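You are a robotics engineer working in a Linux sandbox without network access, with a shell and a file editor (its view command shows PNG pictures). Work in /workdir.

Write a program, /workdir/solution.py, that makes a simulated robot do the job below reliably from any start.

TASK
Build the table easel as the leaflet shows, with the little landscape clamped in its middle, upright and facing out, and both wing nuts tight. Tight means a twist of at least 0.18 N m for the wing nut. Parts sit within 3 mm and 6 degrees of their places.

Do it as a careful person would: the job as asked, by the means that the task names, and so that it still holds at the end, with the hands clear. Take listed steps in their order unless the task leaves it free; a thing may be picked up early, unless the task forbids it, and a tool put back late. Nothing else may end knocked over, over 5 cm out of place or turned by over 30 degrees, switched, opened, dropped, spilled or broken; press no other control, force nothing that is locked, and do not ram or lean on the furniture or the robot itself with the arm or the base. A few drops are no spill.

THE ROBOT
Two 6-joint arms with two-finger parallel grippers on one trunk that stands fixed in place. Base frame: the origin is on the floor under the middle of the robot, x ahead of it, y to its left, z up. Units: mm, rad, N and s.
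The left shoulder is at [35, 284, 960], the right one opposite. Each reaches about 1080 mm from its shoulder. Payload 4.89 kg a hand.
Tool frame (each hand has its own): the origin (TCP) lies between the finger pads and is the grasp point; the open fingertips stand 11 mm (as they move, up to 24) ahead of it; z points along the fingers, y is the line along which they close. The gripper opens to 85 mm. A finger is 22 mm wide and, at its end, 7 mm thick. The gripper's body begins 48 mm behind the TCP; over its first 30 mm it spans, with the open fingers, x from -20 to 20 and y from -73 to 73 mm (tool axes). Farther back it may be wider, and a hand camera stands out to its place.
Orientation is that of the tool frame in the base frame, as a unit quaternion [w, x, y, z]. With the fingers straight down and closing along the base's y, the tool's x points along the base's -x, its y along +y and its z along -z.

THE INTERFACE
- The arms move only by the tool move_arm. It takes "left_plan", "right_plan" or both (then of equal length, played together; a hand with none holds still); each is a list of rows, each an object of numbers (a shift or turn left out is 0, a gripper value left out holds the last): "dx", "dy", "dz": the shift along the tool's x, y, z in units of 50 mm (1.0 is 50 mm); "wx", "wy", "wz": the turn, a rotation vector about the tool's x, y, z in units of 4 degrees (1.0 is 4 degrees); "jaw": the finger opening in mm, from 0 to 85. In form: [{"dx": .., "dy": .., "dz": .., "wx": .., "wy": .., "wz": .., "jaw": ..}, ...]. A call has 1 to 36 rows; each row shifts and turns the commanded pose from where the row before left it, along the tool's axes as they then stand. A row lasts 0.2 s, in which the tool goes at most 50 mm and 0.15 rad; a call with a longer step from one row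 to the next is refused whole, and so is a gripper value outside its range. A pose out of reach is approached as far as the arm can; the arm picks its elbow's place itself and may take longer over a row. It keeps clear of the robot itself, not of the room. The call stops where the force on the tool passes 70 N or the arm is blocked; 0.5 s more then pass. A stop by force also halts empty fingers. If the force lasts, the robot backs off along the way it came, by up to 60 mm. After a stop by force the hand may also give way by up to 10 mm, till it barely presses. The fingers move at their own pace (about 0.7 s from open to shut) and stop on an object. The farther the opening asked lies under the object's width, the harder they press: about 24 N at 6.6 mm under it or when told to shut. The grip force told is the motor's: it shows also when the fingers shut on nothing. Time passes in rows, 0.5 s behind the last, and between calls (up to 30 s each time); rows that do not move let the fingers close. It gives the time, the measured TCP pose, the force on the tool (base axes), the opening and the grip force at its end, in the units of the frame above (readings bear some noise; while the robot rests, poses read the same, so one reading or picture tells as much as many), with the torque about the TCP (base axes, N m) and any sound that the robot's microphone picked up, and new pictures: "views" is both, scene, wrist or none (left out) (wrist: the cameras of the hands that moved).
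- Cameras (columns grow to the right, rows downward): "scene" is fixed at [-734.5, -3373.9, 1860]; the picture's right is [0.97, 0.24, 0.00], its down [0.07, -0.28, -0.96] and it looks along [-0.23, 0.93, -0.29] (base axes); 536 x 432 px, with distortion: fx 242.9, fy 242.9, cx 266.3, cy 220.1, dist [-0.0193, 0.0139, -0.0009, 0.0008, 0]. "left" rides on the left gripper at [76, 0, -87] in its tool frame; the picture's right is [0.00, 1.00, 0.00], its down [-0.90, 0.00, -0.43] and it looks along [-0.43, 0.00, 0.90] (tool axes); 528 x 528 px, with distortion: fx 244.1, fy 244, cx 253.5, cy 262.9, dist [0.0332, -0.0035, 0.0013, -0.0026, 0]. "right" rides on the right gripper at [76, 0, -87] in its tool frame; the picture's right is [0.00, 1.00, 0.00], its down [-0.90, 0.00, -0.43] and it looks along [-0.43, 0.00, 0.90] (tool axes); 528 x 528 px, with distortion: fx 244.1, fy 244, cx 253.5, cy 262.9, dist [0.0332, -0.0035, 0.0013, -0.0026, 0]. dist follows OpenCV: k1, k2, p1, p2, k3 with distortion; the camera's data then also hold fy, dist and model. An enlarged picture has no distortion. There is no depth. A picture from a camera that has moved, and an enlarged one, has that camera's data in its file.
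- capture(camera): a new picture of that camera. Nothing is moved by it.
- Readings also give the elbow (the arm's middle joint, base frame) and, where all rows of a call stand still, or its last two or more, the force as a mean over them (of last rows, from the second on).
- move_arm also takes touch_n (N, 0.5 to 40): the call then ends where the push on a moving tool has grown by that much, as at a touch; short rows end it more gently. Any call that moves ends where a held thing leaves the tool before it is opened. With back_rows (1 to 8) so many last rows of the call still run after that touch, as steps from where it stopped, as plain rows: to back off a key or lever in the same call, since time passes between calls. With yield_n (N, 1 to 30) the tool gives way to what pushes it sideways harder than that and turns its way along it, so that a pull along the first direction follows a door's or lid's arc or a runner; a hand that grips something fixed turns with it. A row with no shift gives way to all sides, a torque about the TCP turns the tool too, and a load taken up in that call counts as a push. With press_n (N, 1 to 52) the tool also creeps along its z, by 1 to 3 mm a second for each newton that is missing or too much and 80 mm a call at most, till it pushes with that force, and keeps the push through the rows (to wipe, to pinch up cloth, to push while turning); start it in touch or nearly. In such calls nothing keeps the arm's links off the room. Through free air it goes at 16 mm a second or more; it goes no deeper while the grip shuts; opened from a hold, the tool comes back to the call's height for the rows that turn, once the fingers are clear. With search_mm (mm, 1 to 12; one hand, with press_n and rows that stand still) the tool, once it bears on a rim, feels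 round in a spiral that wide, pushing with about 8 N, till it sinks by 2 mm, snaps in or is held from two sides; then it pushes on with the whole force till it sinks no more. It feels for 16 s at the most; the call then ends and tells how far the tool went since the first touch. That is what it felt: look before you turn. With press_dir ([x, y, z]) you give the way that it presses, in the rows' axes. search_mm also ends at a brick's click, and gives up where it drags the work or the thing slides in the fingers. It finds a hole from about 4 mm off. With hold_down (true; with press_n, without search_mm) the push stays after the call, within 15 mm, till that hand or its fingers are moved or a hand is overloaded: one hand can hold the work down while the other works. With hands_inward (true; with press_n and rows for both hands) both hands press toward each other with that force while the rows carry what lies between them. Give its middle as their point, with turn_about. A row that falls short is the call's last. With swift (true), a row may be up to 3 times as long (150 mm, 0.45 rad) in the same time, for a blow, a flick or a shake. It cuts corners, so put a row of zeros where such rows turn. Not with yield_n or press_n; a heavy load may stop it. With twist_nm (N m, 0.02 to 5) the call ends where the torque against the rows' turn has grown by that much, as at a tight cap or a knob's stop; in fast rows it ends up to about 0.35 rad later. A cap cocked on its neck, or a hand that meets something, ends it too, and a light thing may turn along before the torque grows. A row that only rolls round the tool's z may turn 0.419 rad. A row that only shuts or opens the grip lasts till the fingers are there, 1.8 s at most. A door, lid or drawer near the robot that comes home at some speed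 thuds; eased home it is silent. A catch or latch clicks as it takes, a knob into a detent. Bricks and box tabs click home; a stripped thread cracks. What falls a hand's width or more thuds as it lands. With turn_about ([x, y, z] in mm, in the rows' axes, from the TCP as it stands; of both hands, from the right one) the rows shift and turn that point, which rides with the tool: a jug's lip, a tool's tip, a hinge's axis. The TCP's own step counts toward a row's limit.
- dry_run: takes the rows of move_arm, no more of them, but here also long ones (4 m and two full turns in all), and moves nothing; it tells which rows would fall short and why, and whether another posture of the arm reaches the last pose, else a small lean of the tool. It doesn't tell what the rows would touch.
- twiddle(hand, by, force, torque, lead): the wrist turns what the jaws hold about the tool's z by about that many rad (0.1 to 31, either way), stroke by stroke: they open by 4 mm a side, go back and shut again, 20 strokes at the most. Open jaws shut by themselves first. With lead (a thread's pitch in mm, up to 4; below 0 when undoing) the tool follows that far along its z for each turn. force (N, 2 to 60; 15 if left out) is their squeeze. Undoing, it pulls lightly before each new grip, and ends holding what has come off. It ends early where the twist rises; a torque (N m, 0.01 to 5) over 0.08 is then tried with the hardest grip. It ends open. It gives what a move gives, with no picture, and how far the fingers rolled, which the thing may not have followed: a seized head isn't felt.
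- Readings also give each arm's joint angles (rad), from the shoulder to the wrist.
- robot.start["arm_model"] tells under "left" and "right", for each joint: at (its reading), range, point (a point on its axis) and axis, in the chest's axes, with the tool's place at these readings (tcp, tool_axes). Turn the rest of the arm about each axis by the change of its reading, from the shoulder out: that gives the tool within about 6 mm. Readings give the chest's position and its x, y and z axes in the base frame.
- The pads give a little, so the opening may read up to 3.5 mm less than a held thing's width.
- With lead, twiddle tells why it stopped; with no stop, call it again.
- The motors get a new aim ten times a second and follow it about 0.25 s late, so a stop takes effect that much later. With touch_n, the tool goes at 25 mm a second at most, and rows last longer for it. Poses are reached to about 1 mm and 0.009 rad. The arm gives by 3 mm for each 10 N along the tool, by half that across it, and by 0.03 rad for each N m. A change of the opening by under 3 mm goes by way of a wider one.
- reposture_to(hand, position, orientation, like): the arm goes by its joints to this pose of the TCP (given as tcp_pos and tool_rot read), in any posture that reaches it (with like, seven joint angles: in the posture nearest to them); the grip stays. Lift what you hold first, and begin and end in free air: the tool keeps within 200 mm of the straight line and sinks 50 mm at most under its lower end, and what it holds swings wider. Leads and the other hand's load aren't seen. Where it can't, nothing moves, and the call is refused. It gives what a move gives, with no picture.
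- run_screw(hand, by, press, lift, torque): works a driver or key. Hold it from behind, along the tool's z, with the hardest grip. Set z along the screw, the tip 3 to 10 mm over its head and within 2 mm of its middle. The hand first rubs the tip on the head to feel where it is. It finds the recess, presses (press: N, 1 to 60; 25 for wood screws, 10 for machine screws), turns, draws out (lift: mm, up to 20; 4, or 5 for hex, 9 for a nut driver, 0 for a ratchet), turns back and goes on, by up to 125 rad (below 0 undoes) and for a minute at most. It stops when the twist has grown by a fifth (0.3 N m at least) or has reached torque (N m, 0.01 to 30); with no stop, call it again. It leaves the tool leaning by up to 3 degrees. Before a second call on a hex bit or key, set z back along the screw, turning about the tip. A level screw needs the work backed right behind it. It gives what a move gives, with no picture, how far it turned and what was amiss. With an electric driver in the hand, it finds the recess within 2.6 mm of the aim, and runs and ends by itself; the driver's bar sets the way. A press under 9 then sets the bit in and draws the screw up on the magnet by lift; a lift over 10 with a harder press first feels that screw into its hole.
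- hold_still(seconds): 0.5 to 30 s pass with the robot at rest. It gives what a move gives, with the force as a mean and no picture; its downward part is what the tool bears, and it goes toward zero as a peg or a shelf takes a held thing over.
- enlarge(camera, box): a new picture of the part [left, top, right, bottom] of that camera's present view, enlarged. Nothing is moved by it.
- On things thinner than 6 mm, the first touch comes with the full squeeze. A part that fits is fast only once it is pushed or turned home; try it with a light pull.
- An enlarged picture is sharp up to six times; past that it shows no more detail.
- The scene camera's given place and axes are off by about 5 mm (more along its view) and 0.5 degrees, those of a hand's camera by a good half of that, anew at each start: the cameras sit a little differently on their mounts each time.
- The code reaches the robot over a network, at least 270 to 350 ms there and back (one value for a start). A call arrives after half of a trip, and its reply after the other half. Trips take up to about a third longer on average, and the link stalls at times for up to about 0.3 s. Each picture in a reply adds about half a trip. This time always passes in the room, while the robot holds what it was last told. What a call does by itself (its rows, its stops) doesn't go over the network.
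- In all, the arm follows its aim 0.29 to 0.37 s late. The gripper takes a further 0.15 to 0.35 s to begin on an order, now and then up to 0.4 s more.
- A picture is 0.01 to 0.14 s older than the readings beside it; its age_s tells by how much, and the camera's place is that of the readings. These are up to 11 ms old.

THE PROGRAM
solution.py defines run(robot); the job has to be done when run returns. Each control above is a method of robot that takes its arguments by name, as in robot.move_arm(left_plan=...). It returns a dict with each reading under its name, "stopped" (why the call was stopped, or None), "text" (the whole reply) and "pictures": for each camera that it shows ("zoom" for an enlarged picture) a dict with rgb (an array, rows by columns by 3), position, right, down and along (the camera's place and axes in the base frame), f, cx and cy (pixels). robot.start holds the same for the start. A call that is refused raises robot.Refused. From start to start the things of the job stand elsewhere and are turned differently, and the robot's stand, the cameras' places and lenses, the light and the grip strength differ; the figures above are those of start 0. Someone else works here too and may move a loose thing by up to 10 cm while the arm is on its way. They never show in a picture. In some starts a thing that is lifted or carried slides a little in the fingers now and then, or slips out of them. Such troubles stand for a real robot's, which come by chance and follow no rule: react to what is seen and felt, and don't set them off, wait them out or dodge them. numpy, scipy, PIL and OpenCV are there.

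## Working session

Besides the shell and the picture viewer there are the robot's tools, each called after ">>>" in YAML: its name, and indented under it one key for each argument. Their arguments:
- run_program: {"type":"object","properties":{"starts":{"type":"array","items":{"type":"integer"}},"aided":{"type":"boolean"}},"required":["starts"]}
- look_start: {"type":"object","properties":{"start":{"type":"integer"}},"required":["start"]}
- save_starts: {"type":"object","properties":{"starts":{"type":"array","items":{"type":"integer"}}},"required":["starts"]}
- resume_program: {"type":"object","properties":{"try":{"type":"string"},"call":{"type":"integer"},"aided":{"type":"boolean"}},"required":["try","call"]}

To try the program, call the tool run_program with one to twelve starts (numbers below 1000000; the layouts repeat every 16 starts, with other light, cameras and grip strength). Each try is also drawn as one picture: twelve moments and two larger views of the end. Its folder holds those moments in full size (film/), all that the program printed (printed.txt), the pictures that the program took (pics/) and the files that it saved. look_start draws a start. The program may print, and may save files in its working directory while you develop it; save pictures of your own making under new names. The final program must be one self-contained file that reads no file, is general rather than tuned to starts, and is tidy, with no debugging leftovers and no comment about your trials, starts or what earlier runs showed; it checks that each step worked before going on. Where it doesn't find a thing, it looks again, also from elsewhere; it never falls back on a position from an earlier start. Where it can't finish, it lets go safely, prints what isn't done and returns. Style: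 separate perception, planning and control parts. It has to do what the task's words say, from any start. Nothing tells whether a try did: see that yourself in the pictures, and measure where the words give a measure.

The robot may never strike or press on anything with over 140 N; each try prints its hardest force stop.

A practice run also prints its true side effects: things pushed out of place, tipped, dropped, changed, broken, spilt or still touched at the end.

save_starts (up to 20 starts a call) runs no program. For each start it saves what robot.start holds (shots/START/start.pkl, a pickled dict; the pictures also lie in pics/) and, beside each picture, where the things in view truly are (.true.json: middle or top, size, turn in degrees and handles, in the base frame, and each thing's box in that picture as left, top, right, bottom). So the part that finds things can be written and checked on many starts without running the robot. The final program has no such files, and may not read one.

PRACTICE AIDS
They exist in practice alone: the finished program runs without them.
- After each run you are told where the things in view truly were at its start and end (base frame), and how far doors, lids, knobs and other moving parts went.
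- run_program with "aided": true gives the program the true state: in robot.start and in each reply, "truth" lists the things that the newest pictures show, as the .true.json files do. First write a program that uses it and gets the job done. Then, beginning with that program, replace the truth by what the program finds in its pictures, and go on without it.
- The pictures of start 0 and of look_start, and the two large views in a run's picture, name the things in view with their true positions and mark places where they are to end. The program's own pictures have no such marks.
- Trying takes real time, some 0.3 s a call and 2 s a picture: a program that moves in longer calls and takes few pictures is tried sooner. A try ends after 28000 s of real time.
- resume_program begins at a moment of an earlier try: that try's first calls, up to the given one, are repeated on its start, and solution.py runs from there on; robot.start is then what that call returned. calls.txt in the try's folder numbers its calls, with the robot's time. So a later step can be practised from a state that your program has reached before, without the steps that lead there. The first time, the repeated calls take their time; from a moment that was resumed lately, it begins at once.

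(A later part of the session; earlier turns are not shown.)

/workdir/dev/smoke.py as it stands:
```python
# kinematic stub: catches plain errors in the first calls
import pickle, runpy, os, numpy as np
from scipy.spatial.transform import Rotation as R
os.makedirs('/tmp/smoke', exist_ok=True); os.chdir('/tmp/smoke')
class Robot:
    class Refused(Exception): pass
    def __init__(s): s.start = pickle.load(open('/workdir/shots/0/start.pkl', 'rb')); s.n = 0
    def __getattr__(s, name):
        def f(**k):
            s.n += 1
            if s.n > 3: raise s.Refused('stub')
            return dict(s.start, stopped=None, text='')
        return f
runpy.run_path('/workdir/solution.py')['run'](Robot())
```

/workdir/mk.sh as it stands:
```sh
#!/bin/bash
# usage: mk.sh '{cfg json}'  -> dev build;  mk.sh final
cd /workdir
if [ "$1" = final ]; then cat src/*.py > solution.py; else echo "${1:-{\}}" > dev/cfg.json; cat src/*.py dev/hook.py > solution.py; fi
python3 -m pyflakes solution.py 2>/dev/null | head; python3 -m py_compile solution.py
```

```bash
cd /workdir; cat src/f_grips.py
```

```text
# ======================================================================================
# Planning, part 2: grips, and which hand takes a part where.
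# ======================================================================================

# A grip's pose is the tool's in the part's frame; its tip is how the part turns as the fingers shut.
Grip = collections.namedtuple("Grip", "pose width opening cost mounts tip", defaults=[np.eye(4)])
# A carry takes a part to a goal on the table, or into a seat.
Carry = collections.namedtuple("Carry", "cost planner grip goal seat", defaults=[None, None])
# A flip takes a part that rests one way by one of its grips, and releases it turned another way.
Flip = collections.namedtuple("Flip", "rest grips release")

STANDOFF = 45.0    # how far back along its fingers a hand stands before and after a grip
LIFT = 40.0        # how far a part is lifted straight up before it is carried
MOST_SLANT = 67.0  # degrees by which a hand may lean when it is close to the table
SNUG = -1.0        # clearances are understated near edges; at need, this much will do beside the easel's own parts

# How high over its seat each part must be to be clear of the easel, and from where it leaves that in view.
ENTRY = {"upright": BASE_TOP - MORTISE_FLOOR, "ledge": STUD_Z - LEDGE_Z, "canvas": LEDGE_TOP - GROOVE_FLOOR,
         "clamp": STUD_Z - SEATS["clamp"][0][2, 3], "rail": STUD_Z - RAIL_Z, "nut": STUD_Z - RAIL_Z - RAIL_TOP}
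VIEWPOINT = {"ledge": (0, -60, 14), "canvas": (0, -36, 26), "clamp": (0, -42, 14), "rail": (0, -24, 14),
             "nut": (0, 0, 36)}
HOVER = collections.defaultdict(lambda: 5.0, canvas=16.0)    # how far over that height it is lined up with its seat
SLIDERS = ("ledge", "clamp")    # the parts that go down over the uprights' shoulders
STROKE = 300       # degrees through which a hand must be free to roll over a nut


def grips_from_above(frame, width, plays, offsets, tilts, cost=0.0, best_tilt=0, flips=(0, 180), mounts=True):
    """Grips that close along the frame's y, with the fingertips down to the frame's origin."""
    grips = []
    for flip, tilt, offset, play in itertools.product(flips, tilts, offsets, plays):
        height = 6 * math.cos(tilt * DEG) + 10 * abs(math.sin(tilt * DEG))
        pose = (frame @ shift(offset, 0, height) @ turn("z", flip) @ POINTING_DOWN @ turn("y", tilt)
                @ shift(z=6 - fingertip_reach(width)))
        price = cost + abs(tilt - best_tilt) / 12 + abs(offset) / 15 + (plays[0] - play) / 10
        grips.append(Grip(pose, width, width + play, price, mounts))
    return grips


def upright_grips():
    """Slanted grips on a lying upright, with the camera toward its foot; the steepest near its top."""
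    frame = shift(0, -5, 88) @ turn("x", -90) @ turn("z", 90)
    return (grips_from_above(frame, 20, (16, 8), (0, -25, -50), (45, 35, 25, 52), best_tilt=45, flips=(0,))
            + grips_from_above(frame, 20, (16, 8), (-94,), (58, 65), -3.0, best_tilt=45, flips=(0,)))


def canvas_grips(depth, tilts, cost):
    """Grips on the canvas's top edge that leave one of its ends in the camera's view."""
    return [grip for yaw in (0, 180) for offsets, more in (((0, 20, 40), (0, 15)), ((-20, -40), ())) for grip in
            grips_from_above(turn("z", yaw) @ shift(z=CANVAS_TOP - depth), CANVAS_DEPTH, (16,), offsets, more + tilts,
                             cost, flips=(0,))]


def nut_grips():
    """Grips on a nut's hub, roughly along its wings, and on the tips of its wings."""
    hub, tips = shift(z=1.8), shift(z=7) @ turn("z", 90)
    return (grips_from_above(hub, HUB, (16, 10), (0,), (0,))
            + grips_from_above(hub, HUB, (16, 10), (0,), (-12, 12, -25, 25), mounts=False)
            + grips_from_above(tips, WINGSPAN, (14,), (0,), (0, -12, 12, -25, 25), 2.0, mounts=False))


GRIPS = {
    "upright": upright_grips(),
    "ledge": grips_from_above(shift(0, sum(LIP) / 2, GROOVE_FLOOR + 2), LIP[1] - LIP[0], (5.5,), (0,), (0,))
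    + grips_from_above(shift(z=5), 53, (14, 8), (0, -25, 25), (0, -20, 20, -40, 40), mounts=False),
    "canvas": canvas_grips(36, (-15, -30, 30), 0.0) + canvas_grips(26, (-15, -30, 30, -45, 45), 2.0),
    "clamp": grips_from_above(shift(z=5), 53, (14, 8), (0, -12, 12), (0, -12, 12, -30, 30)),
    "rail": grips_from_above(shift(z=2), 24, (16, 8), (0, -12, 12), (0, -15, 15, -30, 30)),
    "nut": nut_grips(),
}


def rim_grips(skews, depths):
    """Grips all round the canvas's rim. Skew ones get at it where it lies low, and tip it up as they shut."""
    spots = []
    for quarter in range(4):
        length, height = np.roll((CANVAS_LENGTH, CANVAS_TOP), quarter)
        edge = shift(z=CANVAS_TOP / 2) @ turn("y", 90 * quarter) @ shift(z=height / 2)
        spots += [(edge @ shift(share * (length / 2 - 14)), abs(share)) for share in (-1, -0.5, 0, 0.5, 1)]
        spots.append((edge @ shift(length / 2) @ turn("y", 45) @ shift(z=-6), 1.0))
    grips = []
    for (spot, cost), side, skew, depth, flip in itertools.product(spots, (0, 180), skews, depths, (0, 180)):
        sine, cosine, pointing = math.sin(skew * DEG), math.cos(skew * DEG), turn("z", flip) @ POINTING_DOWN
        width, spot = (CANVAS_DEPTH + depth * sine) / cosine, spot @ turn("z", side)
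        closing = (spot @ shift(y=-CANVAS_DEPTH / 2) @ turn("x", -skew)
                   @ shift(0, width / 2, fingertip_reach(width) - depth) @ pointing)
        shut = spot @ shift(z=fingertip_reach(CANVAS_DEPTH) - (depth + depth * cosine + width * sine) / 2) @ pointing
        if skew or not side:
            price = cost + skew / 10 + 30 / depth
            grips.append(Grip(shut, CANVAS_DEPTH, round(width + 8), price, False, closing @ inv(shut)))
    return grips


def dip(thing, grip):
    """How far a hand must rise before a thing that its grip tips up hangs free."""
    return (thing.corners - apply(thing.pose @ grip.tip, thing.shape.corners))[:, 2].max()


def grabs(kind, rest):
    """Any grips on a part that lies low on the table. They serve only to bring it out of a tight place."""
    grips = rim_grips((0, 24), (20,)) if kind == "canvas" else []
    for yaw in range(0, 180, 30):
        lying = turn("z", yaw) @ rest
        length, width, height = np.ptp(apply(lying, SHAPES[kind].corners), axis=0)
        if max(width, height) < 60:
            offsets = (0,) if kind == "nut" else length * np.array([-0.38, -0.13, 0.13, 0.38])
            grips += grips_from_above(inv(lying) @ shift(z=1.8), width, (8,), offsets, (0, -25, 25, -50, 50), 5.0,
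                                      mounts=False)
    return grips


def leaning_grips(frame, width, offsets, slants):
    """Grips with the hand leaning toward the frame's -x, and its camera on either side."""
    return [grip for flip, sign in ((0, 1), (180, -1)) for grip in
            grips_from_above(frame, width, (9,), offsets, sign * np.array(slants), flips=(flip,), mounts=False)]


def flip_by(rest, grips, release):
    """A flip by those of the grips that leave the hand over the table when it lets go."""
    return Flip(rest, [grip for grip in grips if pose_slant(release @ grip.pose) < MOST_SLANT - 1], release)


def nut_flips():
    """A toppled nut is pinched at its wing tips, and let go on its side or so that it falls onto its foot."""
    flips = []
    for rest, tilt in itertools.product(TOPPLED["nut"], (15, 28, 90)):
        release = resting("nut", turn("x", tilt - lean(rest)) @ rest)
        frame = inv(rest) @ shift(0, apply(rest, (0, 0, 14.5))[1], 0.3) @ turn("z", 90)
        grips = leaning_grips(frame, WINGSPAN - 1, (3,), (0, 12, 24, 35, 48, 60))
        if tilt < lean(rest) - 10:
            flips.append(flip_by(rest, grips, raised(release, 2)))
    return flips


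def bar_flips(kind):
    """A toppled bar is stood on its end, and from there laid down the right way up."""
    flips = []
    for rest, yaw in itertools.product(RESTS[kind] + TOPPLED[kind][:-2], (0, 180)):
        lying = turn("z", yaw) @ rest
        on_end = resting(kind, turn("y", 90) @ lying)
        width = np.ptp(apply(lying, SHAPES[kind].corners)[:, 1])
        grips = leaning_grips(inv(lying) @ shift(z=3), width, (-20, -45), (30, 40, 50, 60))
        flips.append(Flip(on_end, grips, lying) if rest is RESTS[kind][0] else Flip(lying, grips, on_end))
    return flips


def canvas_flips():
    """A fallen canvas is stood on whichever edge it can be, and from there turned by quarters till it is upright."""
    upright, (inverted, *flat, left, right) = RESTS["canvas"][0], TOPPLED["canvas"]
    lying, standing = rim_grips((0, 12, 24, 34, 44, 54, 60), (20, 12, 7)), rim_grips((0,), (32, 20))
    steps = [(rest, lying, release) for rest in flat for release in (upright, left, right, inverted)]
    steps += [step for end in (left, right) for step in ((inverted, standing, end), (end, standing, upright))]
    return [flip_by(*step) for step in steps]


FLIPS = {"nut": nut_flips(), "canvas": canvas_flips(), **{kind: bar_flips(kind) for kind in ("ledge", "clamp", "rail")}}


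def flips_from(kind, pose):
    """The ways to turn a part on from this pose; none if it is the right way up."""
    return [flip for flip in FLIPS.get(kind, ()) if nearest_rest(kind, flip.rest) is nearest_rest(kind, pose)]


def corner_first(kind, side, tilt, inset, depth):
    """A part over its mortise or groove, tilted (1 is the most) toward its front and toward a side (-1, 0 or 1).

    The lowest corner of its foot lies by the inset within its place, and by the depth under the rim.
    """
    x, y = (10, 7) if kind == "upright" else (CANVAS_LENGTH / 2, CANVAS_DEPTH / 2)
    return (shift(side * (x - inset), inset - y, ENTRY[kind] - depth)
            @ turn("x", 11 * tilt) @ turn("y", 8 * tilt * side) @ shift(-x * side, y, 0))


def entry_stages(kind, seat):
    """A part's poses relative to its seat: where it is looked at, where it hovers, and on until it has entered.

    Some parts fit too closely to be aimed. One corner dips in as far as it goes and slides against the walls,
    and there the part straightens.
    """
    dipping = ((1, 3.5, 2.0), (1, -1.7, 3.2), (0.45, -1.7, 4.0), (0.17, -1.3, 6.5))
    if kind == "upright":
        stages = ((1, 3.5, -14), (1, 3.5, -2), *dipping, (0, -0.7, 12))
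        return [corner_first(kind, np.sign(seat[0, 3] * seat[0, 0]), *stage) for stage in stages]
    viewpoint = raised(shift(*VIEWPOINT[kind]), ENTRY[kind])
    if kind == "canvas":
        stages = ((1, 3.5, -HOVER[kind]), *dipping, (0, -0.3, 9))
        return [viewpoint] + [shift(y=-0.7) @ corner_first(kind, 0, *stage) for stage in stages]
    depth = STUD_TIP - SHOULDER + 11 if kind in SLIDERS else 6
    return [viewpoint, shift(z=ENTRY[kind] + HOVER[kind]), shift(z=ENTRY[kind] - depth)]


def turned_seats(kind, seat):
    """The poses of a part that come to the same thing in its seat."""
    yaws = {"upright": (0, 180), "rail": (0, 180), "nut": range(0, 360, 30)}.get(kind, (0,))
    return [seat @ turn("z", yaw) for yaw in yaws]


class Chooser:
    """Weighs the ways in which the hands could bring a part to its seat."""

    def __init__(self, scene, planners):
        self.scene, self.planners = scene, planners

    def path_cost(self, planner, poses, opening, ignore, least=2.0):
        """The cost of straight moves through these tool poses: less for more room and an easier posture."""
        path = through(poses, 9.0, 4.0)
        joints = planner.arm.trace(path)
        if len(joints) < len(path):
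            return math.inf
        room = planner.clearance(joints, hand_spheres(opening), ignore + ["table"], other_aside=True).min()
        if room < least or planner.lowest(joints, opening) < self.scene.table - 0.5:
            return math.inf
        slack = np.minimum(joints - planner.arm.limits[:, 0], planner.arm.limits[:, 1] - joints).min()
        return 4 * ramp(room, 14.0, 2.0) ** 2 + 5 * max(2.0 - room, 0.0) + 3 * ramp(slack, 0.25, 0.0)

    def pick_cost(self, planner, thing, pose, grip):
        """The cost of taking the thing up from a pose, or of setting it down there."""
        taking = pose is thing.pose
        tool = (pose @ grip.tip if taking else pose) @ grip.pose
        lopsided = abs(tool[2, 1]) > 0.1 and thing.kind != "canvas"
        if pose_slant(tool) > MOST_SLANT or lopsided or planner.arm.solve(tool) is None:
            return math.inf
        cost = self.path_cost(planner, [tool @ shift(z=-STANDOFF), tool], grip.opening, [thing])
        if cost < math.inf:
            lifted = raised(tool, LIFT + (dip(thing, grip) if taking else 0))
            cost += self.path_cost(planner, [tool, lifted], grip.width, [thing]) / 3
        return cost + grip.cost

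    def mount_cost(self, planner, thing, seat, grip):
        """The cost of bringing the thing down into its seat and of letting go there."""
        goal = self.scene.base.pose @ seat
        tool = goal @ grip.pose
        if not grip.mounts or planner.arm.solve(tool) is None:
            return math.inf
        stages = entry_stages(thing.kind, seat)
        poses = [goal @ stage @ grip.pose for stage in stages[:2] + stages[-1:]] + [tool]
        if thing.kind == "nut":
            stroke = poses[:1] + [tool @ turn("z", angle) for angle in np.linspace(0, STROKE, 4)]
            return self.path_cost(planner, stroke, 60.0, [thing] + self.scene.easel())
        cost = self.path_cost(planner, poses, grip.width, [thing], SNUG)
        if cost < math.inf:
            cost += self.retreat(planner, thing, tool, grip.opening)[0] / 2
        return cost

    def has_room(self, planner, tools):
        """Whether an arm keeps off the things around the easel at these tool poses."""
        joints = [solved for solved in map(planner.arm.solve, tools) if solved is not None]
        spheres, ignore = hand_spheres(round(planner.hand.opening)), self.scene.easel() + ["table"]
        return not joints or planner.clearance(joints, spheres, ignore).min() > SNUG - 5.0

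    def retreat(self, planner, thing, tool, opening):
        """The cost and the end of an open hand's way off a thing: back along its fingers, or else straight up."""
        ends = (0.0, tool @ shift(z=-STANDOFF)), (4.0, raised(tool, STANDOFF))
        return min(((cost + self.path_cost(planner, [tool, end], opening, [thing], SNUG), end) for cost, end in ends),
                   key=first)

    def hand_cost(self, planner):
        return 0.0 if planner.hand.calibrated else 3.0

    def mountings(self, thing, seat, holds=None):
        """For each (planner, grip) pair that can mount the thing, its cheapest way."""
        ways = []
        for planner, grip in holds or itertools.product(self.planners, GRIPS[thing.kind]):
            cost, turned = min(((self.mount_cost(planner, thing, turned, grip), turned)
                                for turned in turned_seats(thing.kind, seat)), key=first)
            if cost < math.inf:
                ways.append(Carry(cost + self.hand_cost(planner), planner, grip, seat=turned))
        return ways

    def best_pick(self, thing, pose, ways, bound=math.inf):
        """The cheapest of these ways for a thing at a pose, if one costs less than the bound. Or None."""
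        best = None
        for way in sorted(ways, key=lambda way: way.cost + way.grip.cost):
            if way.cost + way.grip.cost >= bound:
                break
            cost = way.cost + self.pick_cost(way.planner, thing, pose, way.grip)
            if cost < bound:
                best, bound = way._replace(cost=cost), cost
        return best

    def free_places(self, thing, rest, count):
        """Other poses on the table that leave room around the thing, as unlike each other as can be."""
        scene, points = self.scene, shape_spheres(thing.shape)[::2]
        turns = np.array([turn("z", yaw) @ rest for yaw in range(0, 360, 10)])
        places = np.vstack([shift(*spot) @ turns for spot in scene.spots(thing)])
        places = places[scene.supports(thing, places)]
        if thing.pose is not None:
            places = places[np.abs((places - thing.pose) * (120, 120, 120, 1)).max(axis=(1, 2)) > 30]
        rooms = np.concatenate([scene.gaps(carried(some, points), [thing, "table"]).min(axis=1)
                                for some in np.array_split(places, 1 + len(places) // 500)])
        places, rooms = places[rooms > 14], np.minimum(rooms[rooms > 14], 45)
        marks = carried(places, np.c_[np.eye(3) * 120, np.zeros(3)]).reshape(-1, 12)
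        return list(places[spread_out(marks, count, rooms)])

    def relay(self, thing, ways, picks, release):
        """A move of the thing, by one of the picks, to a free place from where one of the ways leads on. Or None."""
        drops = [pick._replace(cost=pick.cost - pick.grip.cost) for pick in picks]
        best = None
        for place in self.free_places(thing, release, 70) if picks else ():
            risk = max(self.scene.overhang(apply(place, thing.shape.corners)).max(), 0) / 8
            bound = best.cost - risk if best else math.inf
            onward = self.best_pick(thing, settled(thing.kind, place, self.scene.table), ways, bound - picks[0].cost)
            way = onward and self.best_pick(thing, place, drops, bound - onward.cost)
            if way:
                best = way._replace(cost=way.cost + onward.cost + risk, goal=place)
        return best

    def picks(self, thing, grips):
        """The cheapest few ways to take a thing up."""
        picks = [Carry(self.pick_cost(planner, thing, thing.pose, grip) + self.hand_cost(planner), planner, grip)
                 for planner, grip in itertools.product(self.planners, grips)]
        return sorted((pick for pick in picks if pick.cost < math.inf), key=first)[:8]

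    def righting(self, thing, ways):
        """The cheapest carry that turns a toppled thing the right way up, or halfway there. Or None."""
        carries = [self.relay(thing, self.sequels(thing.kind, release, ways), self.picks(thing, grips), release)
                   for _, grips, release in flips_from(thing.kind, thing.pose)]
        return min(filter(None, carries), key=first, default=None)

    def sequels(self, kind, release, ways):
        """What can follow when a part is let go so: a flip, or else these ways into a seat or a move on the table."""
        flips = flips_from(kind, release)
        grips = [grip for flip in flips for grip in flip.grips] or GRIPS[kind]
        cost = 8.0 + (lean(release) / 15 if kind == "canvas" else 0.0)
        moves = [Carry(cost, planner, grip) for planner in self.planners for grip in grips]
        return moves if flips else moves + ways

    def choose(self, thing, ways):
        """The next carry of a thing, or None."""
        if not ways:
            return None
        carry = self.righting(thing, ways) if flips_from(thing.kind, thing.pose) else self.forwarding(thing, ways)
        return carry or self.relay(thing, self.sequels(thing.kind, thing.rest, ways),
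                                   self.picks(thing, grabs(thing.kind, thing.rest)), thing.rest)

    def forwarding(self, thing, ways):
        """The cheapest carry of a thing: into a seat by one of these ways, or else to a better place. Or None."""
        direct = self.best_pick(thing, thing.pose, ways)
        if direct is None or direct.cost > min(way.cost + way.grip.cost for way in ways) + 8:
            relay = self.relay(thing, ways, self.picks(thing, GRIPS[thing.kind]), thing.rest)
            if relay and (direct is None or relay.cost + 4 < direct.cost):
                return relay
        return direct

    def next_carry(self, kind):
        """Which loose part of a kind to take next and how, so that all of them get mounted most easily."""
        loose = [thing for thing in self.scene.of_kind(kind) if thing.seat is None]
        ways = [self.mountings(loose[0], seat) for seat in self.scene.open_seats(kind)]
        plans = [[(thing, self.choose(thing, way)) for thing, way in zip(order, ways)]
                 for order in itertools.permutations(loose)]

        def cost(step):
            return 100.0 if step[1] is None else step[1].cost + 4 * (step[1].seat is None)

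        return min(min(plans, key=lambda plan: sum(map(cost, plan))), key=cost)

    def onward(self, planner, may_mount):
        """Where to take the thing that a hand holds: into a seat, or else onto the table. Or None."""
        thing, grip = planner.hand.load, planner.hand.hold
        seats = self.scene.open_seats(thing.kind)
        ways = [way for seat in seats if may_mount for way in self.mountings(thing, seat, [(planner, grip)])]
        if ways:
            return min(ways, key=first)
        ways = [way for seat in seats for way in self.mountings(thing, seat)]
        relay = self.relay(thing, ways, [Carry(0.0, planner, grip)], thing.rest)
        drops = (Carry(self.pick_cost(planner, thing, place, grip), planner, grip, place)
                 for place in self.free_places(thing, thing.rest, 150))
        return relay or next((drop for drop in drops if drop.cost < math.inf), None)
```

```bash
cd /workdir; cat src/g_control.py src/j_job.py
```

```text
# ======================================================================================
# Control, part 1: one hand's moves, grip and camera.
# ======================================================================================

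class Trouble(Exception):
    """A step did not work out."""


class NoWay(Trouble):
    """An arm has no clear way to where it is wanted."""


class Slipped(Trouble):
    """A part has slipped out of the fingers."""


class Askew(Trouble):
    """A part is no longer held as it was gripped."""


class Hand:
    """One arm with its gripper and camera, and its latest readings."""

    def __init__(self, robot, side):
        self.robot, self.side = robot, side
        start = robot.start
        model = start["arm_model"][side]
        self.arm = Kinematics(model, np.array(start["chest position"]))
        self.take_readings(start)
        self.aim, self.doubt = self.tool, 0.0
        self.mount = Mount(pose_from_axes(model["tool_axes"], self.tool[:3, 3]), start["pictures"][side])
        self.calibrated = False
        self.load = self.hold = None    # the part in the hand, and the grip on it as it now is

    @property
    def held(self):
        """The load's pose in the tool frame."""
        return inv(self.hold.pose)

    def take_readings(self, reply):
        def reading(name):
            return np.array(reply[f"{self.side}_{name}"], float)

        w, x, y, z = reading("tool_rot")
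        self.tool = shift(*reading("tcp_pos"))
        self.tool[:3, :3] = Rotation.from_quat([x, y, z, w]).as_matrix()
        self.joints = np.delete(reading("joint angles"), 2)
        self.opening = float(reading("finger_gap"))
        self.force = reading("mean force" if f"{self.side}_mean force" in reply else "ft_force")
        self.torque = reading("ft_torque")
        self.stopped = reply["stopped"]

    def follow(self, poses, jaw=None, **options):
        """Take the tool through the poses, one row each. Returns whether it got to the end."""
        for start in range(0, len(poses), 36):
            path = [self.aim] + poses[start:start + 36]
            steps = np.array([pose_twist(inv(a) @ b) for a, b in zip(path, path[1:])])
            rows = [dict(zip(("dx", "dy", "dz", "wx", "wy", "wz"), row))
                    for row in (steps / np.repeat([50, 4 * DEG], 3)).round(6).tolist()]
            if jaw is not None and start == 0:
                rows[0]["jaw"] = float(jaw)
            self.take_readings(self.robot.move_arm(**{f"{self.side}_plan": rows}, **options))
            self.update_aim(path, np.abs(steps[:, :3]).sum() + 200 * np.abs(steps[:, 3:]).sum())
            if self.load:
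                self.check_hold()
            if self.stopped:
                return False
        return True

    def check_hold(self):
        if self.opening < 1.5 or self.stopped_by("left the tool"):
            raise Slipped(f"the {self.load.kind} slipped out of the fingers")
        if abs(self.opening - self.hold.width) > 4.0:
            self.hold = self.hold._replace(width=self.opening, mounts=False)
            raise Askew(f"the {self.load.kind} turned in the fingers")

    def update_aim(self, path, length):
        """Keep track of the commanded pose. Each move lands a little off it, so weigh the readings in."""
        if not self.stopped and gap_between(path[-1], self.tool)[0] > 7 + 0.4 * np.linalg.norm(self.force):
            self.stopped = "short of its aim"
        if self.stopped and self.stopped_by("as was asked"):
            fine = [pose for a, b in zip(path, path[1:]) for pose in between(a, b, 0.25, 0.1)]
            self.aim = min(fine, key=lambda pose: np.dot(gap_between(pose, self.tool), (1, 2)))
            self.doubt += 0.5
        elif self.stopped:
            self.aim, self.doubt = self.tool, 4.0
        elif length > 1e-3:
            self.aim = path[-1]
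            self.doubt += 0.03 + (length / 200) ** 2
            if np.linalg.norm(self.force) < 3.0:
                gain = self.doubt / (self.doubt + 1)
                self.aim = self.aim @ twist_pose(gain * pose_twist(inv(self.aim) @ self.tool))
                self.doubt = gain

    def stopped_by(self, words):
        return words in (self.stopped or "")

    def line(self, goal, step=30.0, angle=6.0, **options):
        """A straight move, by at most a step (mm) and an angle (degrees) in each row."""
        return self.follow(between(self.aim, goal, step, angle)[1:], **options)

    def travel(self, joints, step):
        """Follow a route of joint angles, starting and ending softly."""
        poses = self.arm.forward(joints)[0]
        steps = np.array([gap_between(a, b) for a, b in zip(poses, poses[1:])]) / (step, step / 6)
        rows = np.r_[0, np.cumsum(steps.max(axis=1) + 1e-6)]
        count = math.ceil(rows[-1]) + 2
        pace = np.minimum(1.0, np.minimum(np.arange(count) + 1, count - np.arange(count)) / 2.0)
        marks = np.cumsum(pace) / pace.sum() * rows[-1]
        even = np.stack([np.interp(marks, rows, angles) for angles in joints.T], axis=1)
        return self.follow(list(self.arm.forward(even)[0]))

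    def feel(self, goal, force, step):
        """Move straight toward the goal until the push grows by the force. Returns how far it is still off."""
        way = unit(goal[:3, 3] - self.tool[:3, 3])
        self.line(goal, step, touch_n=force)
        return float((goal[:3, 3] - self.tool[:3, 3]) @ way)

    def grip(self, opening):
        self.follow([self.aim], jaw=opening)
        return self.opening

    def rest(self, seconds=0.6):
        """Stand still and take the mean force."""
        self.take_readings(self.robot.hold_still(seconds=seconds))
        return self.force

    def picture(self):
        return self.view(self.robot.capture(camera=self.side)["pictures"][self.side])

    def close_up(self, points, border=8.0):
        """An enlarged picture that holds these points (base frame), with a border (mm) around them."""
        local = apply(inv(self.tool @ self.mount.camera), points)
        pixels = project(self.mount.lens, local)
        size = np.array(self.mount.lens["rgb"].shape[1::-1]) - 1.0
        border *= self.mount.lens["f"] / max(np.median(local[:, 2]), 50.0)
        low, high = np.clip(pixels.min(axis=0) - border, 0, size), np.clip(pixels.max(axis=0) + border, 0, size)
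        half = np.clip((high - low).max(), size.min() / 5, size.min()) / 2
        middle = np.clip((low + high) / 2, half, size - half)
        box = np.rint(np.r_[middle - half, middle + half]).astype(int).tolist()
        return self.view(self.robot.enlarge(camera=self.side, box=box)["pictures"]["zoom"])

    def view(self, picture):
        """A picture as a view. It also tells where the tool has come to rest."""
        view = View(picture, self.mount, self.opening)
        self.tool = view.tool
        return view


class Rig:
    """Both arms in the scene. One works at a time, while the other is parked."""

    def __init__(self, robot):
        hands = [Hand(robot, side) for side in ("left", "right")]
        self.centre = np.mean([hand.tool[:3, 3] for hand in hands], axis=0)
        nearest = min(np.linalg.norm((self.centre - hand.arm.foot)[:2]) for hand in hands)
        self.scene = Scene(self.centre[2] - 25, nearest + 330)
        self.planners = [Planner(hand, other, self.scene) for hand, other in (hands, hands[::-1])]
        self.parked = []

    def surveyor(self):
        """The planner of the arm that is nearer to the work."""
        return min(self.planners, key=lambda planner: np.linalg.norm(planner.arm.foot - self.centre))

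    def park(self, planner):
        if planner not in self.parked:
            self.follow_route(planner, planner.arm.tool(planner.PARKED))
            self.parked.append(planner)

    def go(self, planner, goal, jaw=None):
        """Take a hand to a tool pose through free air, and set its fingers to an opening there."""
        self.park(next(other for other in self.planners if other is not planner))
        self.parked = [other for other in self.parked if other is not planner]
        self.follow_route(planner, goal, jaw)

    def follow_route(self, planner, goal, jaw=None):
        hand = planner.hand
        route = planner.route(goal, jaw)
        if route is None:
            raise NoWay(f"the {hand.side} arm finds no clear way")
        if not hand.travel(route, 28.0 if hand.load else 36.0):
            trouble = NoWay(f"the {hand.side} arm was {hand.stopped}")
            planner.bumps = np.vstack([planner.bumps, hand.joints])
            reached = np.argmin([planner.travel(joints) for joints in route])
            hand.travel(np.vstack([hand.joints, route[reached::-1][:20]]), 20.0)
            raise trouble
        if jaw and abs(jaw - hand.opening) > 1.0:
            hand.grip(jaw)


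# ======================================================================================
# Control, part 4: the steps of the job.
# ======================================================================================

ORDER = ("upright", "ledge", "canvas", "clamp", "rail", "nut")
BEARS_ON = {"upright": (), "ledge": ("upright",), "canvas": ("ledge",), "clamp": ("upright", "canvas"),
            "rail": ("upright", "clamp"), "nut": ("rail",)}
NUDGES = ((0, 0), (0, 0), (0, -1), (1, 0), (0, 1), (-1, 0))    # mm along the seat's x and y, try after try
SEATED = 2.8    # mm over its seat at which a part counts as down
STAYS = {"upright": 18.0, "ledge": math.inf, "clamp": math.inf}    # and up to which it stays in if it is let go


class Builder:
    """Takes the parts up and mounts them, in the leaflet's order."""

    ROUNDS = 14      # carries allowed for one part
    SETBACKS = 5     # and how many of them may go wrong

    def __init__(self, robot):
        self.rig = Rig(robot)
        self.scene = self.rig.scene
        self.looker = Looker(self.rig)
        self.chooser = Chooser(self.scene, self.rig.planners)
        self.faults = []

    def carrier(self):
        """The planner of the hand that holds a part, or None."""
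        return next((planner for planner in self.rig.planners if planner.hand.load), None)

    def approach(self, thing, carry):
        """Bring the open hand to stand before the thing. Returns whether it still lies as was planned for."""
        planner, grip = carry.planner, carry.grip
        self.rig.go(planner, thing.pose @ grip.tip @ grip.pose @ shift(z=-STANDOFF), grip.opening)
        return (self.looker.check_loose(planner, thing)
                and self.chooser.pick_cost(planner, thing, thing.pose, grip) < math.inf)

    def grasp(self, thing, hand, grip):
        """Close the hand on the thing before which it stands."""
        tool, before, rise = thing.pose @ grip.tip @ grip.pose, hand.aim, dip(thing, grip)
        hand.line(between(before, tool, 9.0, 180)[1])
        reached = hand.feel(tool, 5.0, 4.0) < 4.0
        if reached:
            hand.grip(0.0)
            if rise > 1.0:
                hand.line(raised(hand.aim, rise), 6.0)
        least = HUB / 2 if thing.kind == "nut" and not grip.mounts else grip.width - 4.5
        if not reached or not least < hand.opening < grip.width + 2.0:
            hand.grip(grip.opening)
            hand.line(before, 8.0)
            raise Trouble(f"the fingers missed the {thing.kind}")
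        along = (inv(hand.tool) @ raised(thing.pose @ grip.tip, rise) - inv(grip.pose))[:3, 3]
        hand.load, hand.hold = thing, grip._replace(pose=grip.pose @ shift(-along[0], 0, -along[2]), width=hand.opening)
        thing.pose = thing.seat = None
        self.scene.holder_empty |= thing is self.scene.canvas

    def release(self, planner):
        """Open the hand and take it off its part."""
        hand, thing = planner.hand, planner.hand.load
        thing.pose, hand.load = hand.tool @ hand.held, None
        hand.grip(hand.hold.opening)
        hand.line(self.chooser.retreat(planner, thing, hand.aim, hand.hold.opening)[1], 8.0)

    def fetch(self, kind):
        """Take up the next part of a kind. Returns what to do with it, or None if things lie otherwise by now."""
        for thing in self.scene.of_kind(kind):
            if thing.pose is None:
                self.looker.relocate(self.rig.surveyor(), thing, self.scene.base.middle)
                return None
        thing, carry = self.chooser.next_carry(kind)
        if carry is None:
            self.looker.relocate(self.rig.surveyor(), thing, thing.middle)
            raise Trouble(f"no hand can get at the {kind}")
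        hand = carry.planner.hand
        if not hand.calibrated:
            self.looker.calibrate(carry.planner)
        if not self.approach(thing, carry):
            return None
        self.grasp(thing, hand, carry.grip)
        if kind == "canvas" and carry.seat is None:
            thing.rest = nearest_rest(kind, carry.goal)
        hand.line(raised(hand.aim, LIFT), 8.0)
        return carry

    def set_down(self, carry):
        """Put the held part on the table."""
        planner, hand = carry.planner, carry.planner.hand
        thing, hold = hand.load, hand.hold
        self.rig.go(planner, raised(carry.goal, LIFT) @ hold.pose)
        seen = self.looker.fit_load(hand, [hand.picture()]) > 0.5
        if not seen:
            hand.hold = hold
        if hand.feel(raised(carry.goal, 5) @ hand.hold.pose, 3.0, 5.0) > 2.5 and seen:
            self.scene.shunned.append(carry.goal[:3, 3])
            hand.line(raised(carry.goal, LIFT) @ hand.hold.pose, 8.0)
            raise Trouble(f"something lies where the {thing.kind} was to be put")
        hand.feel(raised(carry.goal, -8) @ hand.hold.pose, 2.5, 1.0)
        self.release(planner)
        self.scene.put(thing, settled(thing.kind, carry.goal, self.scene.table))
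        self.looker.check_loose(planner, thing)

    def sight(self, planner, seat):
        """Look at the held part and at where it is to go. Returns the pose that it should end in."""
        hand, kind = planner.hand, planner.hand.load.kind
        entry = raised(self.scene.base.pose @ seat, ENTRY[kind])
        views, corners = [hand.picture()], hand.load.shape.corners
        held, low = apply(hand.tool @ hand.held, corners), corners[:, 2] <= LEDGE_TOP
        in_view = views[0].shows(held) & (corners[:, 2] <= CANVAS_TOP)
        views.append(hand.close_up(np.vstack([held[low | in_view], apply(entry, corners[low])]), 25.0))
        if self.looker.fit_load(hand, views) < 0.4:
            raise Askew(f"the {kind} does not sit in the fingers as it should")
        if self.looker.fit_easel(hand, views, BEARS_ON[kind]) < 0.35:
            self.looker.relocate_easel()
            raise Trouble("the easel was not where it had been")
        goal = self.scene.seat_pose(kind, seat, views[0].eye)
        return self.looker.fit_stud(hand, goal, views[1:]) if kind == "nut" else goal

    def enter(self, hand, tools):
        """Feel the held part through these tool poses, from the first on. Returns whether it went in."""
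        if hand.load.kind not in ("upright", "canvas"):
            return hand.follow(through(tools, 1.1, 2.0)[1:], touch_n=3.0) and hand.force[2] < 3
        deeper = 4.0 - hand.feel(raised(tools[1], -4.0), 2.0, 0.7)
        tools = [hand.aim] + [raised(tool, -deeper) for tool in tools[2:]]
        return hand.follow(through(tools, 2.5, 2.0), touch_n=10.0) and hand.force[2] < 3

    def lower(self, hand, goal):
        """Take a part that has entered down to its seat. Returns how far over it the part bears on something."""
        for nudge in NUDGES:
            tool = goal @ shift(*nudge) @ hand.hold.pose
            if hand.tool[2, 3] > tool[2, 3] + 7:
                hand.feel(raised(tool, 4), 8.0, 3.0)
            if hand.tool[2, 3] < tool[2, 3] + 7:
                hand.feel(raised(tool, -5), 5.0, 1.0)
            height = hand.tool[2, 3] - tool[2, 3]
            if height < -SEATED and not hand.stopped:
                height = math.inf
            if height < SEATED:
                break
            if hand.load.kind != "upright":
                self.looker.fit_load(hand, [hand.picture()])
            hand.line(raised(goal, (hand.tool @ hand.held)[2, 3] - goal[2, 3] + 3) @ hand.hold.pose, 3.0, 2.0)
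        return height

    def withdraw(self, hand, goal):
        """Draw a part up off the easel. Returns False, with the part pushed back, if the easel clings to it."""
        tool = goal @ hand.hold.pose
        depth = ENTRY[hand.load.kind] + tool[2, 3] - hand.tool[2, 3]
        clear = raised(hand.aim, max(depth, 0) + HOVER[hand.load.kind])
        drawn = hand.line(clear, 5.0) if depth < 5 else hand.feel(clear, 4.0, 3.0) < 3
        if drawn and hand.rest()[2] > -3.0:
            return True
        hand.feel(raised(tool, -5), 12.0, 2.0)
        return False

    def insert(self, carry):
        """Bring the held part into its seat, or else back to where it is clear of the easel."""
        planner, hand, seat = carry.planner, carry.planner.hand, carry.seat
        kind = hand.load.kind
        stages = entry_stages(kind, seat)
        self.rig.go(planner, self.scene.base.pose @ seat @ stages[0] @ hand.hold.pose)
        for nudge in np.multiply(NUDGES, 2 if kind in SLIDERS else 1):
            goal = self.sight(planner, seat)
            tools = [goal @ shift(*nudge) @ stage @ hand.hold.pose for stage in stages]
            if not self.chooser.has_room(planner, [tools[1], goal @ hand.hold.pose]):
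                raise NoWay(f"the arm has no room to mount the {kind} as it is held")
            hand.line(tools[1], 10.0)
            if kind == "nut":
                wrench = Wrench(hand, goal @ shift(*nudge))
                if wrench.catch():
                    return self.fasten(hand, wrench, seat)
            elif (self.enter(hand, tools[1:]) and self.lower(hand, goal) < STAYS.get(kind, SEATED)
                  or not self.withdraw(hand, goal)):
                return self.leave(planner, goal, seat)
            hand.line(tools[0], 6.0, 3.0)
        raise Trouble(f"the {kind} does not go in")

    def leave(self, planner, goal, seat):
        """Let go of a part in its seat and see how it sits there; grip it again and put it right if need be."""
        hand, part, grip = planner.hand, planner.hand.load, planner.hand.hold
        for tries_left in (2, 1, 0):
            self.release(planner)
            part.pose, part.seat = goal, seat
            off = self.looker.fit_mounted(hand, part)
            if off is None:
                part.seat = None
                return self.looker.relocate(planner, part, goal[:3, 3])
            if off[2] < 2.0 and (part.kind != "canvas" or abs(off[0]) < 1.5):
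                return None
            if not tries_left:
                return self.faults.append(f"the {part.kind} does not sit quite in its place")
            goal = self.scene.seat_pose(part.kind, seat, goal[:3, 3])
            self.grasp(part, hand, grip)
            if part.kind == "canvas":
                hand.line(raised(hand.aim, 3.0))
                hand.line(raised(goal, max(off[2], 0) + 3.0) @ hand.hold.pose, 3.0)
            self.lower(hand, goal)

    def fasten(self, hand, wrench, seat):
        """Tighten a nut that has caught, and take the hand off it."""
        nut, hand.load = hand.load, None
        try:
            wrench.tighten()
        finally:
            hand.grip(wrench.OPEN)
            hand.line(raised(hand.aim, STANDOFF), 8.0)
        nut.pose, nut.seat = wrench.seat @ turn("z", -wrench.angle), seat
        if wrench.height > 3.0:
            self.faults.append("a nut has jammed above the rail")

    def recover(self, planner):
        """Find the part that has slipped out of a hand."""
        hand = planner.hand
        thing, hand.load = hand.load, None
        hand.grip(hand.hold.opening)
        self.looker.relocate(planner, thing, (hand.tool @ hand.held)[:3, 3])

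    def advance(self, kind, may_mount):
        """One carry of a part of this kind: into a seat, or to a better place on the table."""
        try:
            carry = self.chooser.onward(self.carrier(), may_mount) if self.carrier() else self.fetch(kind)
            if carry and carry.seat is None:
                self.set_down(carry)
            elif carry:
                self.insert(carry)
            if carry and kind == "canvas":
                self.looker.check_facing(carry.planner)
        except Slipped as trouble:
            print(trouble)
            self.recover(self.carrier())

    def mount(self, kind):
        """Bring one more part of a kind into a free seat."""
        open_seats, setbacks, may_mount = len(self.scene.open_seats(kind)), 0, True
        for _ in range(self.ROUNDS):
            try:
                self.advance(kind, may_mount)
            except Trouble as trouble:
                print(trouble)
                setbacks += 1
                may_mount = setbacks % 2 == 1 and not isinstance(trouble, Askew)
            if len(self.scene.open_seats(kind)) < open_seats:
                return
            if setbacks > self.SETBACKS:
                break
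        raise Trouble(f"the {kind} could not be mounted")

    def build(self):
        self.looker.survey()
        self.scene.face_out()
        for kind in ORDER:
            while self.scene.open_seats(kind):
                self.mount(kind)

    def put_away(self):
        """Take what is still held to a free place on the table."""
        if self.carrier():
            self.advance(self.carrier().hand.load.kind, False)

    def let_go(self):
        """Lower what is still held straight down, till it touches, and open the hand."""
        planner = self.carrier()
        if planner:
            hand = planner.hand
            hand.feel(raised(hand.aim, self.scene.table - hand.tool[2, 3]), 3.0, 5.0)
            self.release(planner)

    def park(self):
        for planner in self.rig.planners:
            self.rig.park(planner)


def run(robot):
    builder = Builder(robot)
    for step in builder.build, builder.put_away, builder.put_away, builder.let_go, builder.park:
        try:
            step()
        except (Trouble, robot.Refused) as trouble:
            print(trouble)
    missing = collections.Counter(kind for kind in ORDER for _ in builder.scene.open_seats(kind))
    faults = builder.faults + [f"{count} x {kind} not mounted" for kind, count in missing.items()]
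    print("Not done: " + "; ".join(faults) if faults else "The easel is built.")
```

```bash
cd /workdir; export OMP_NUM_THREADS=1; ./mk.sh final; python3 dev/smoke.py 2>&1 | tail -3; wc -l solution.py
```

```text
the left arm was short of its aim
stub
Not done: 2 x upright not mounted; 1 x ledge not mounted; 1 x canvas not mounted; 1 x clamp not mounted; 1 x rail not mounted; 2 x nut not mounted
2740 solution.py
```

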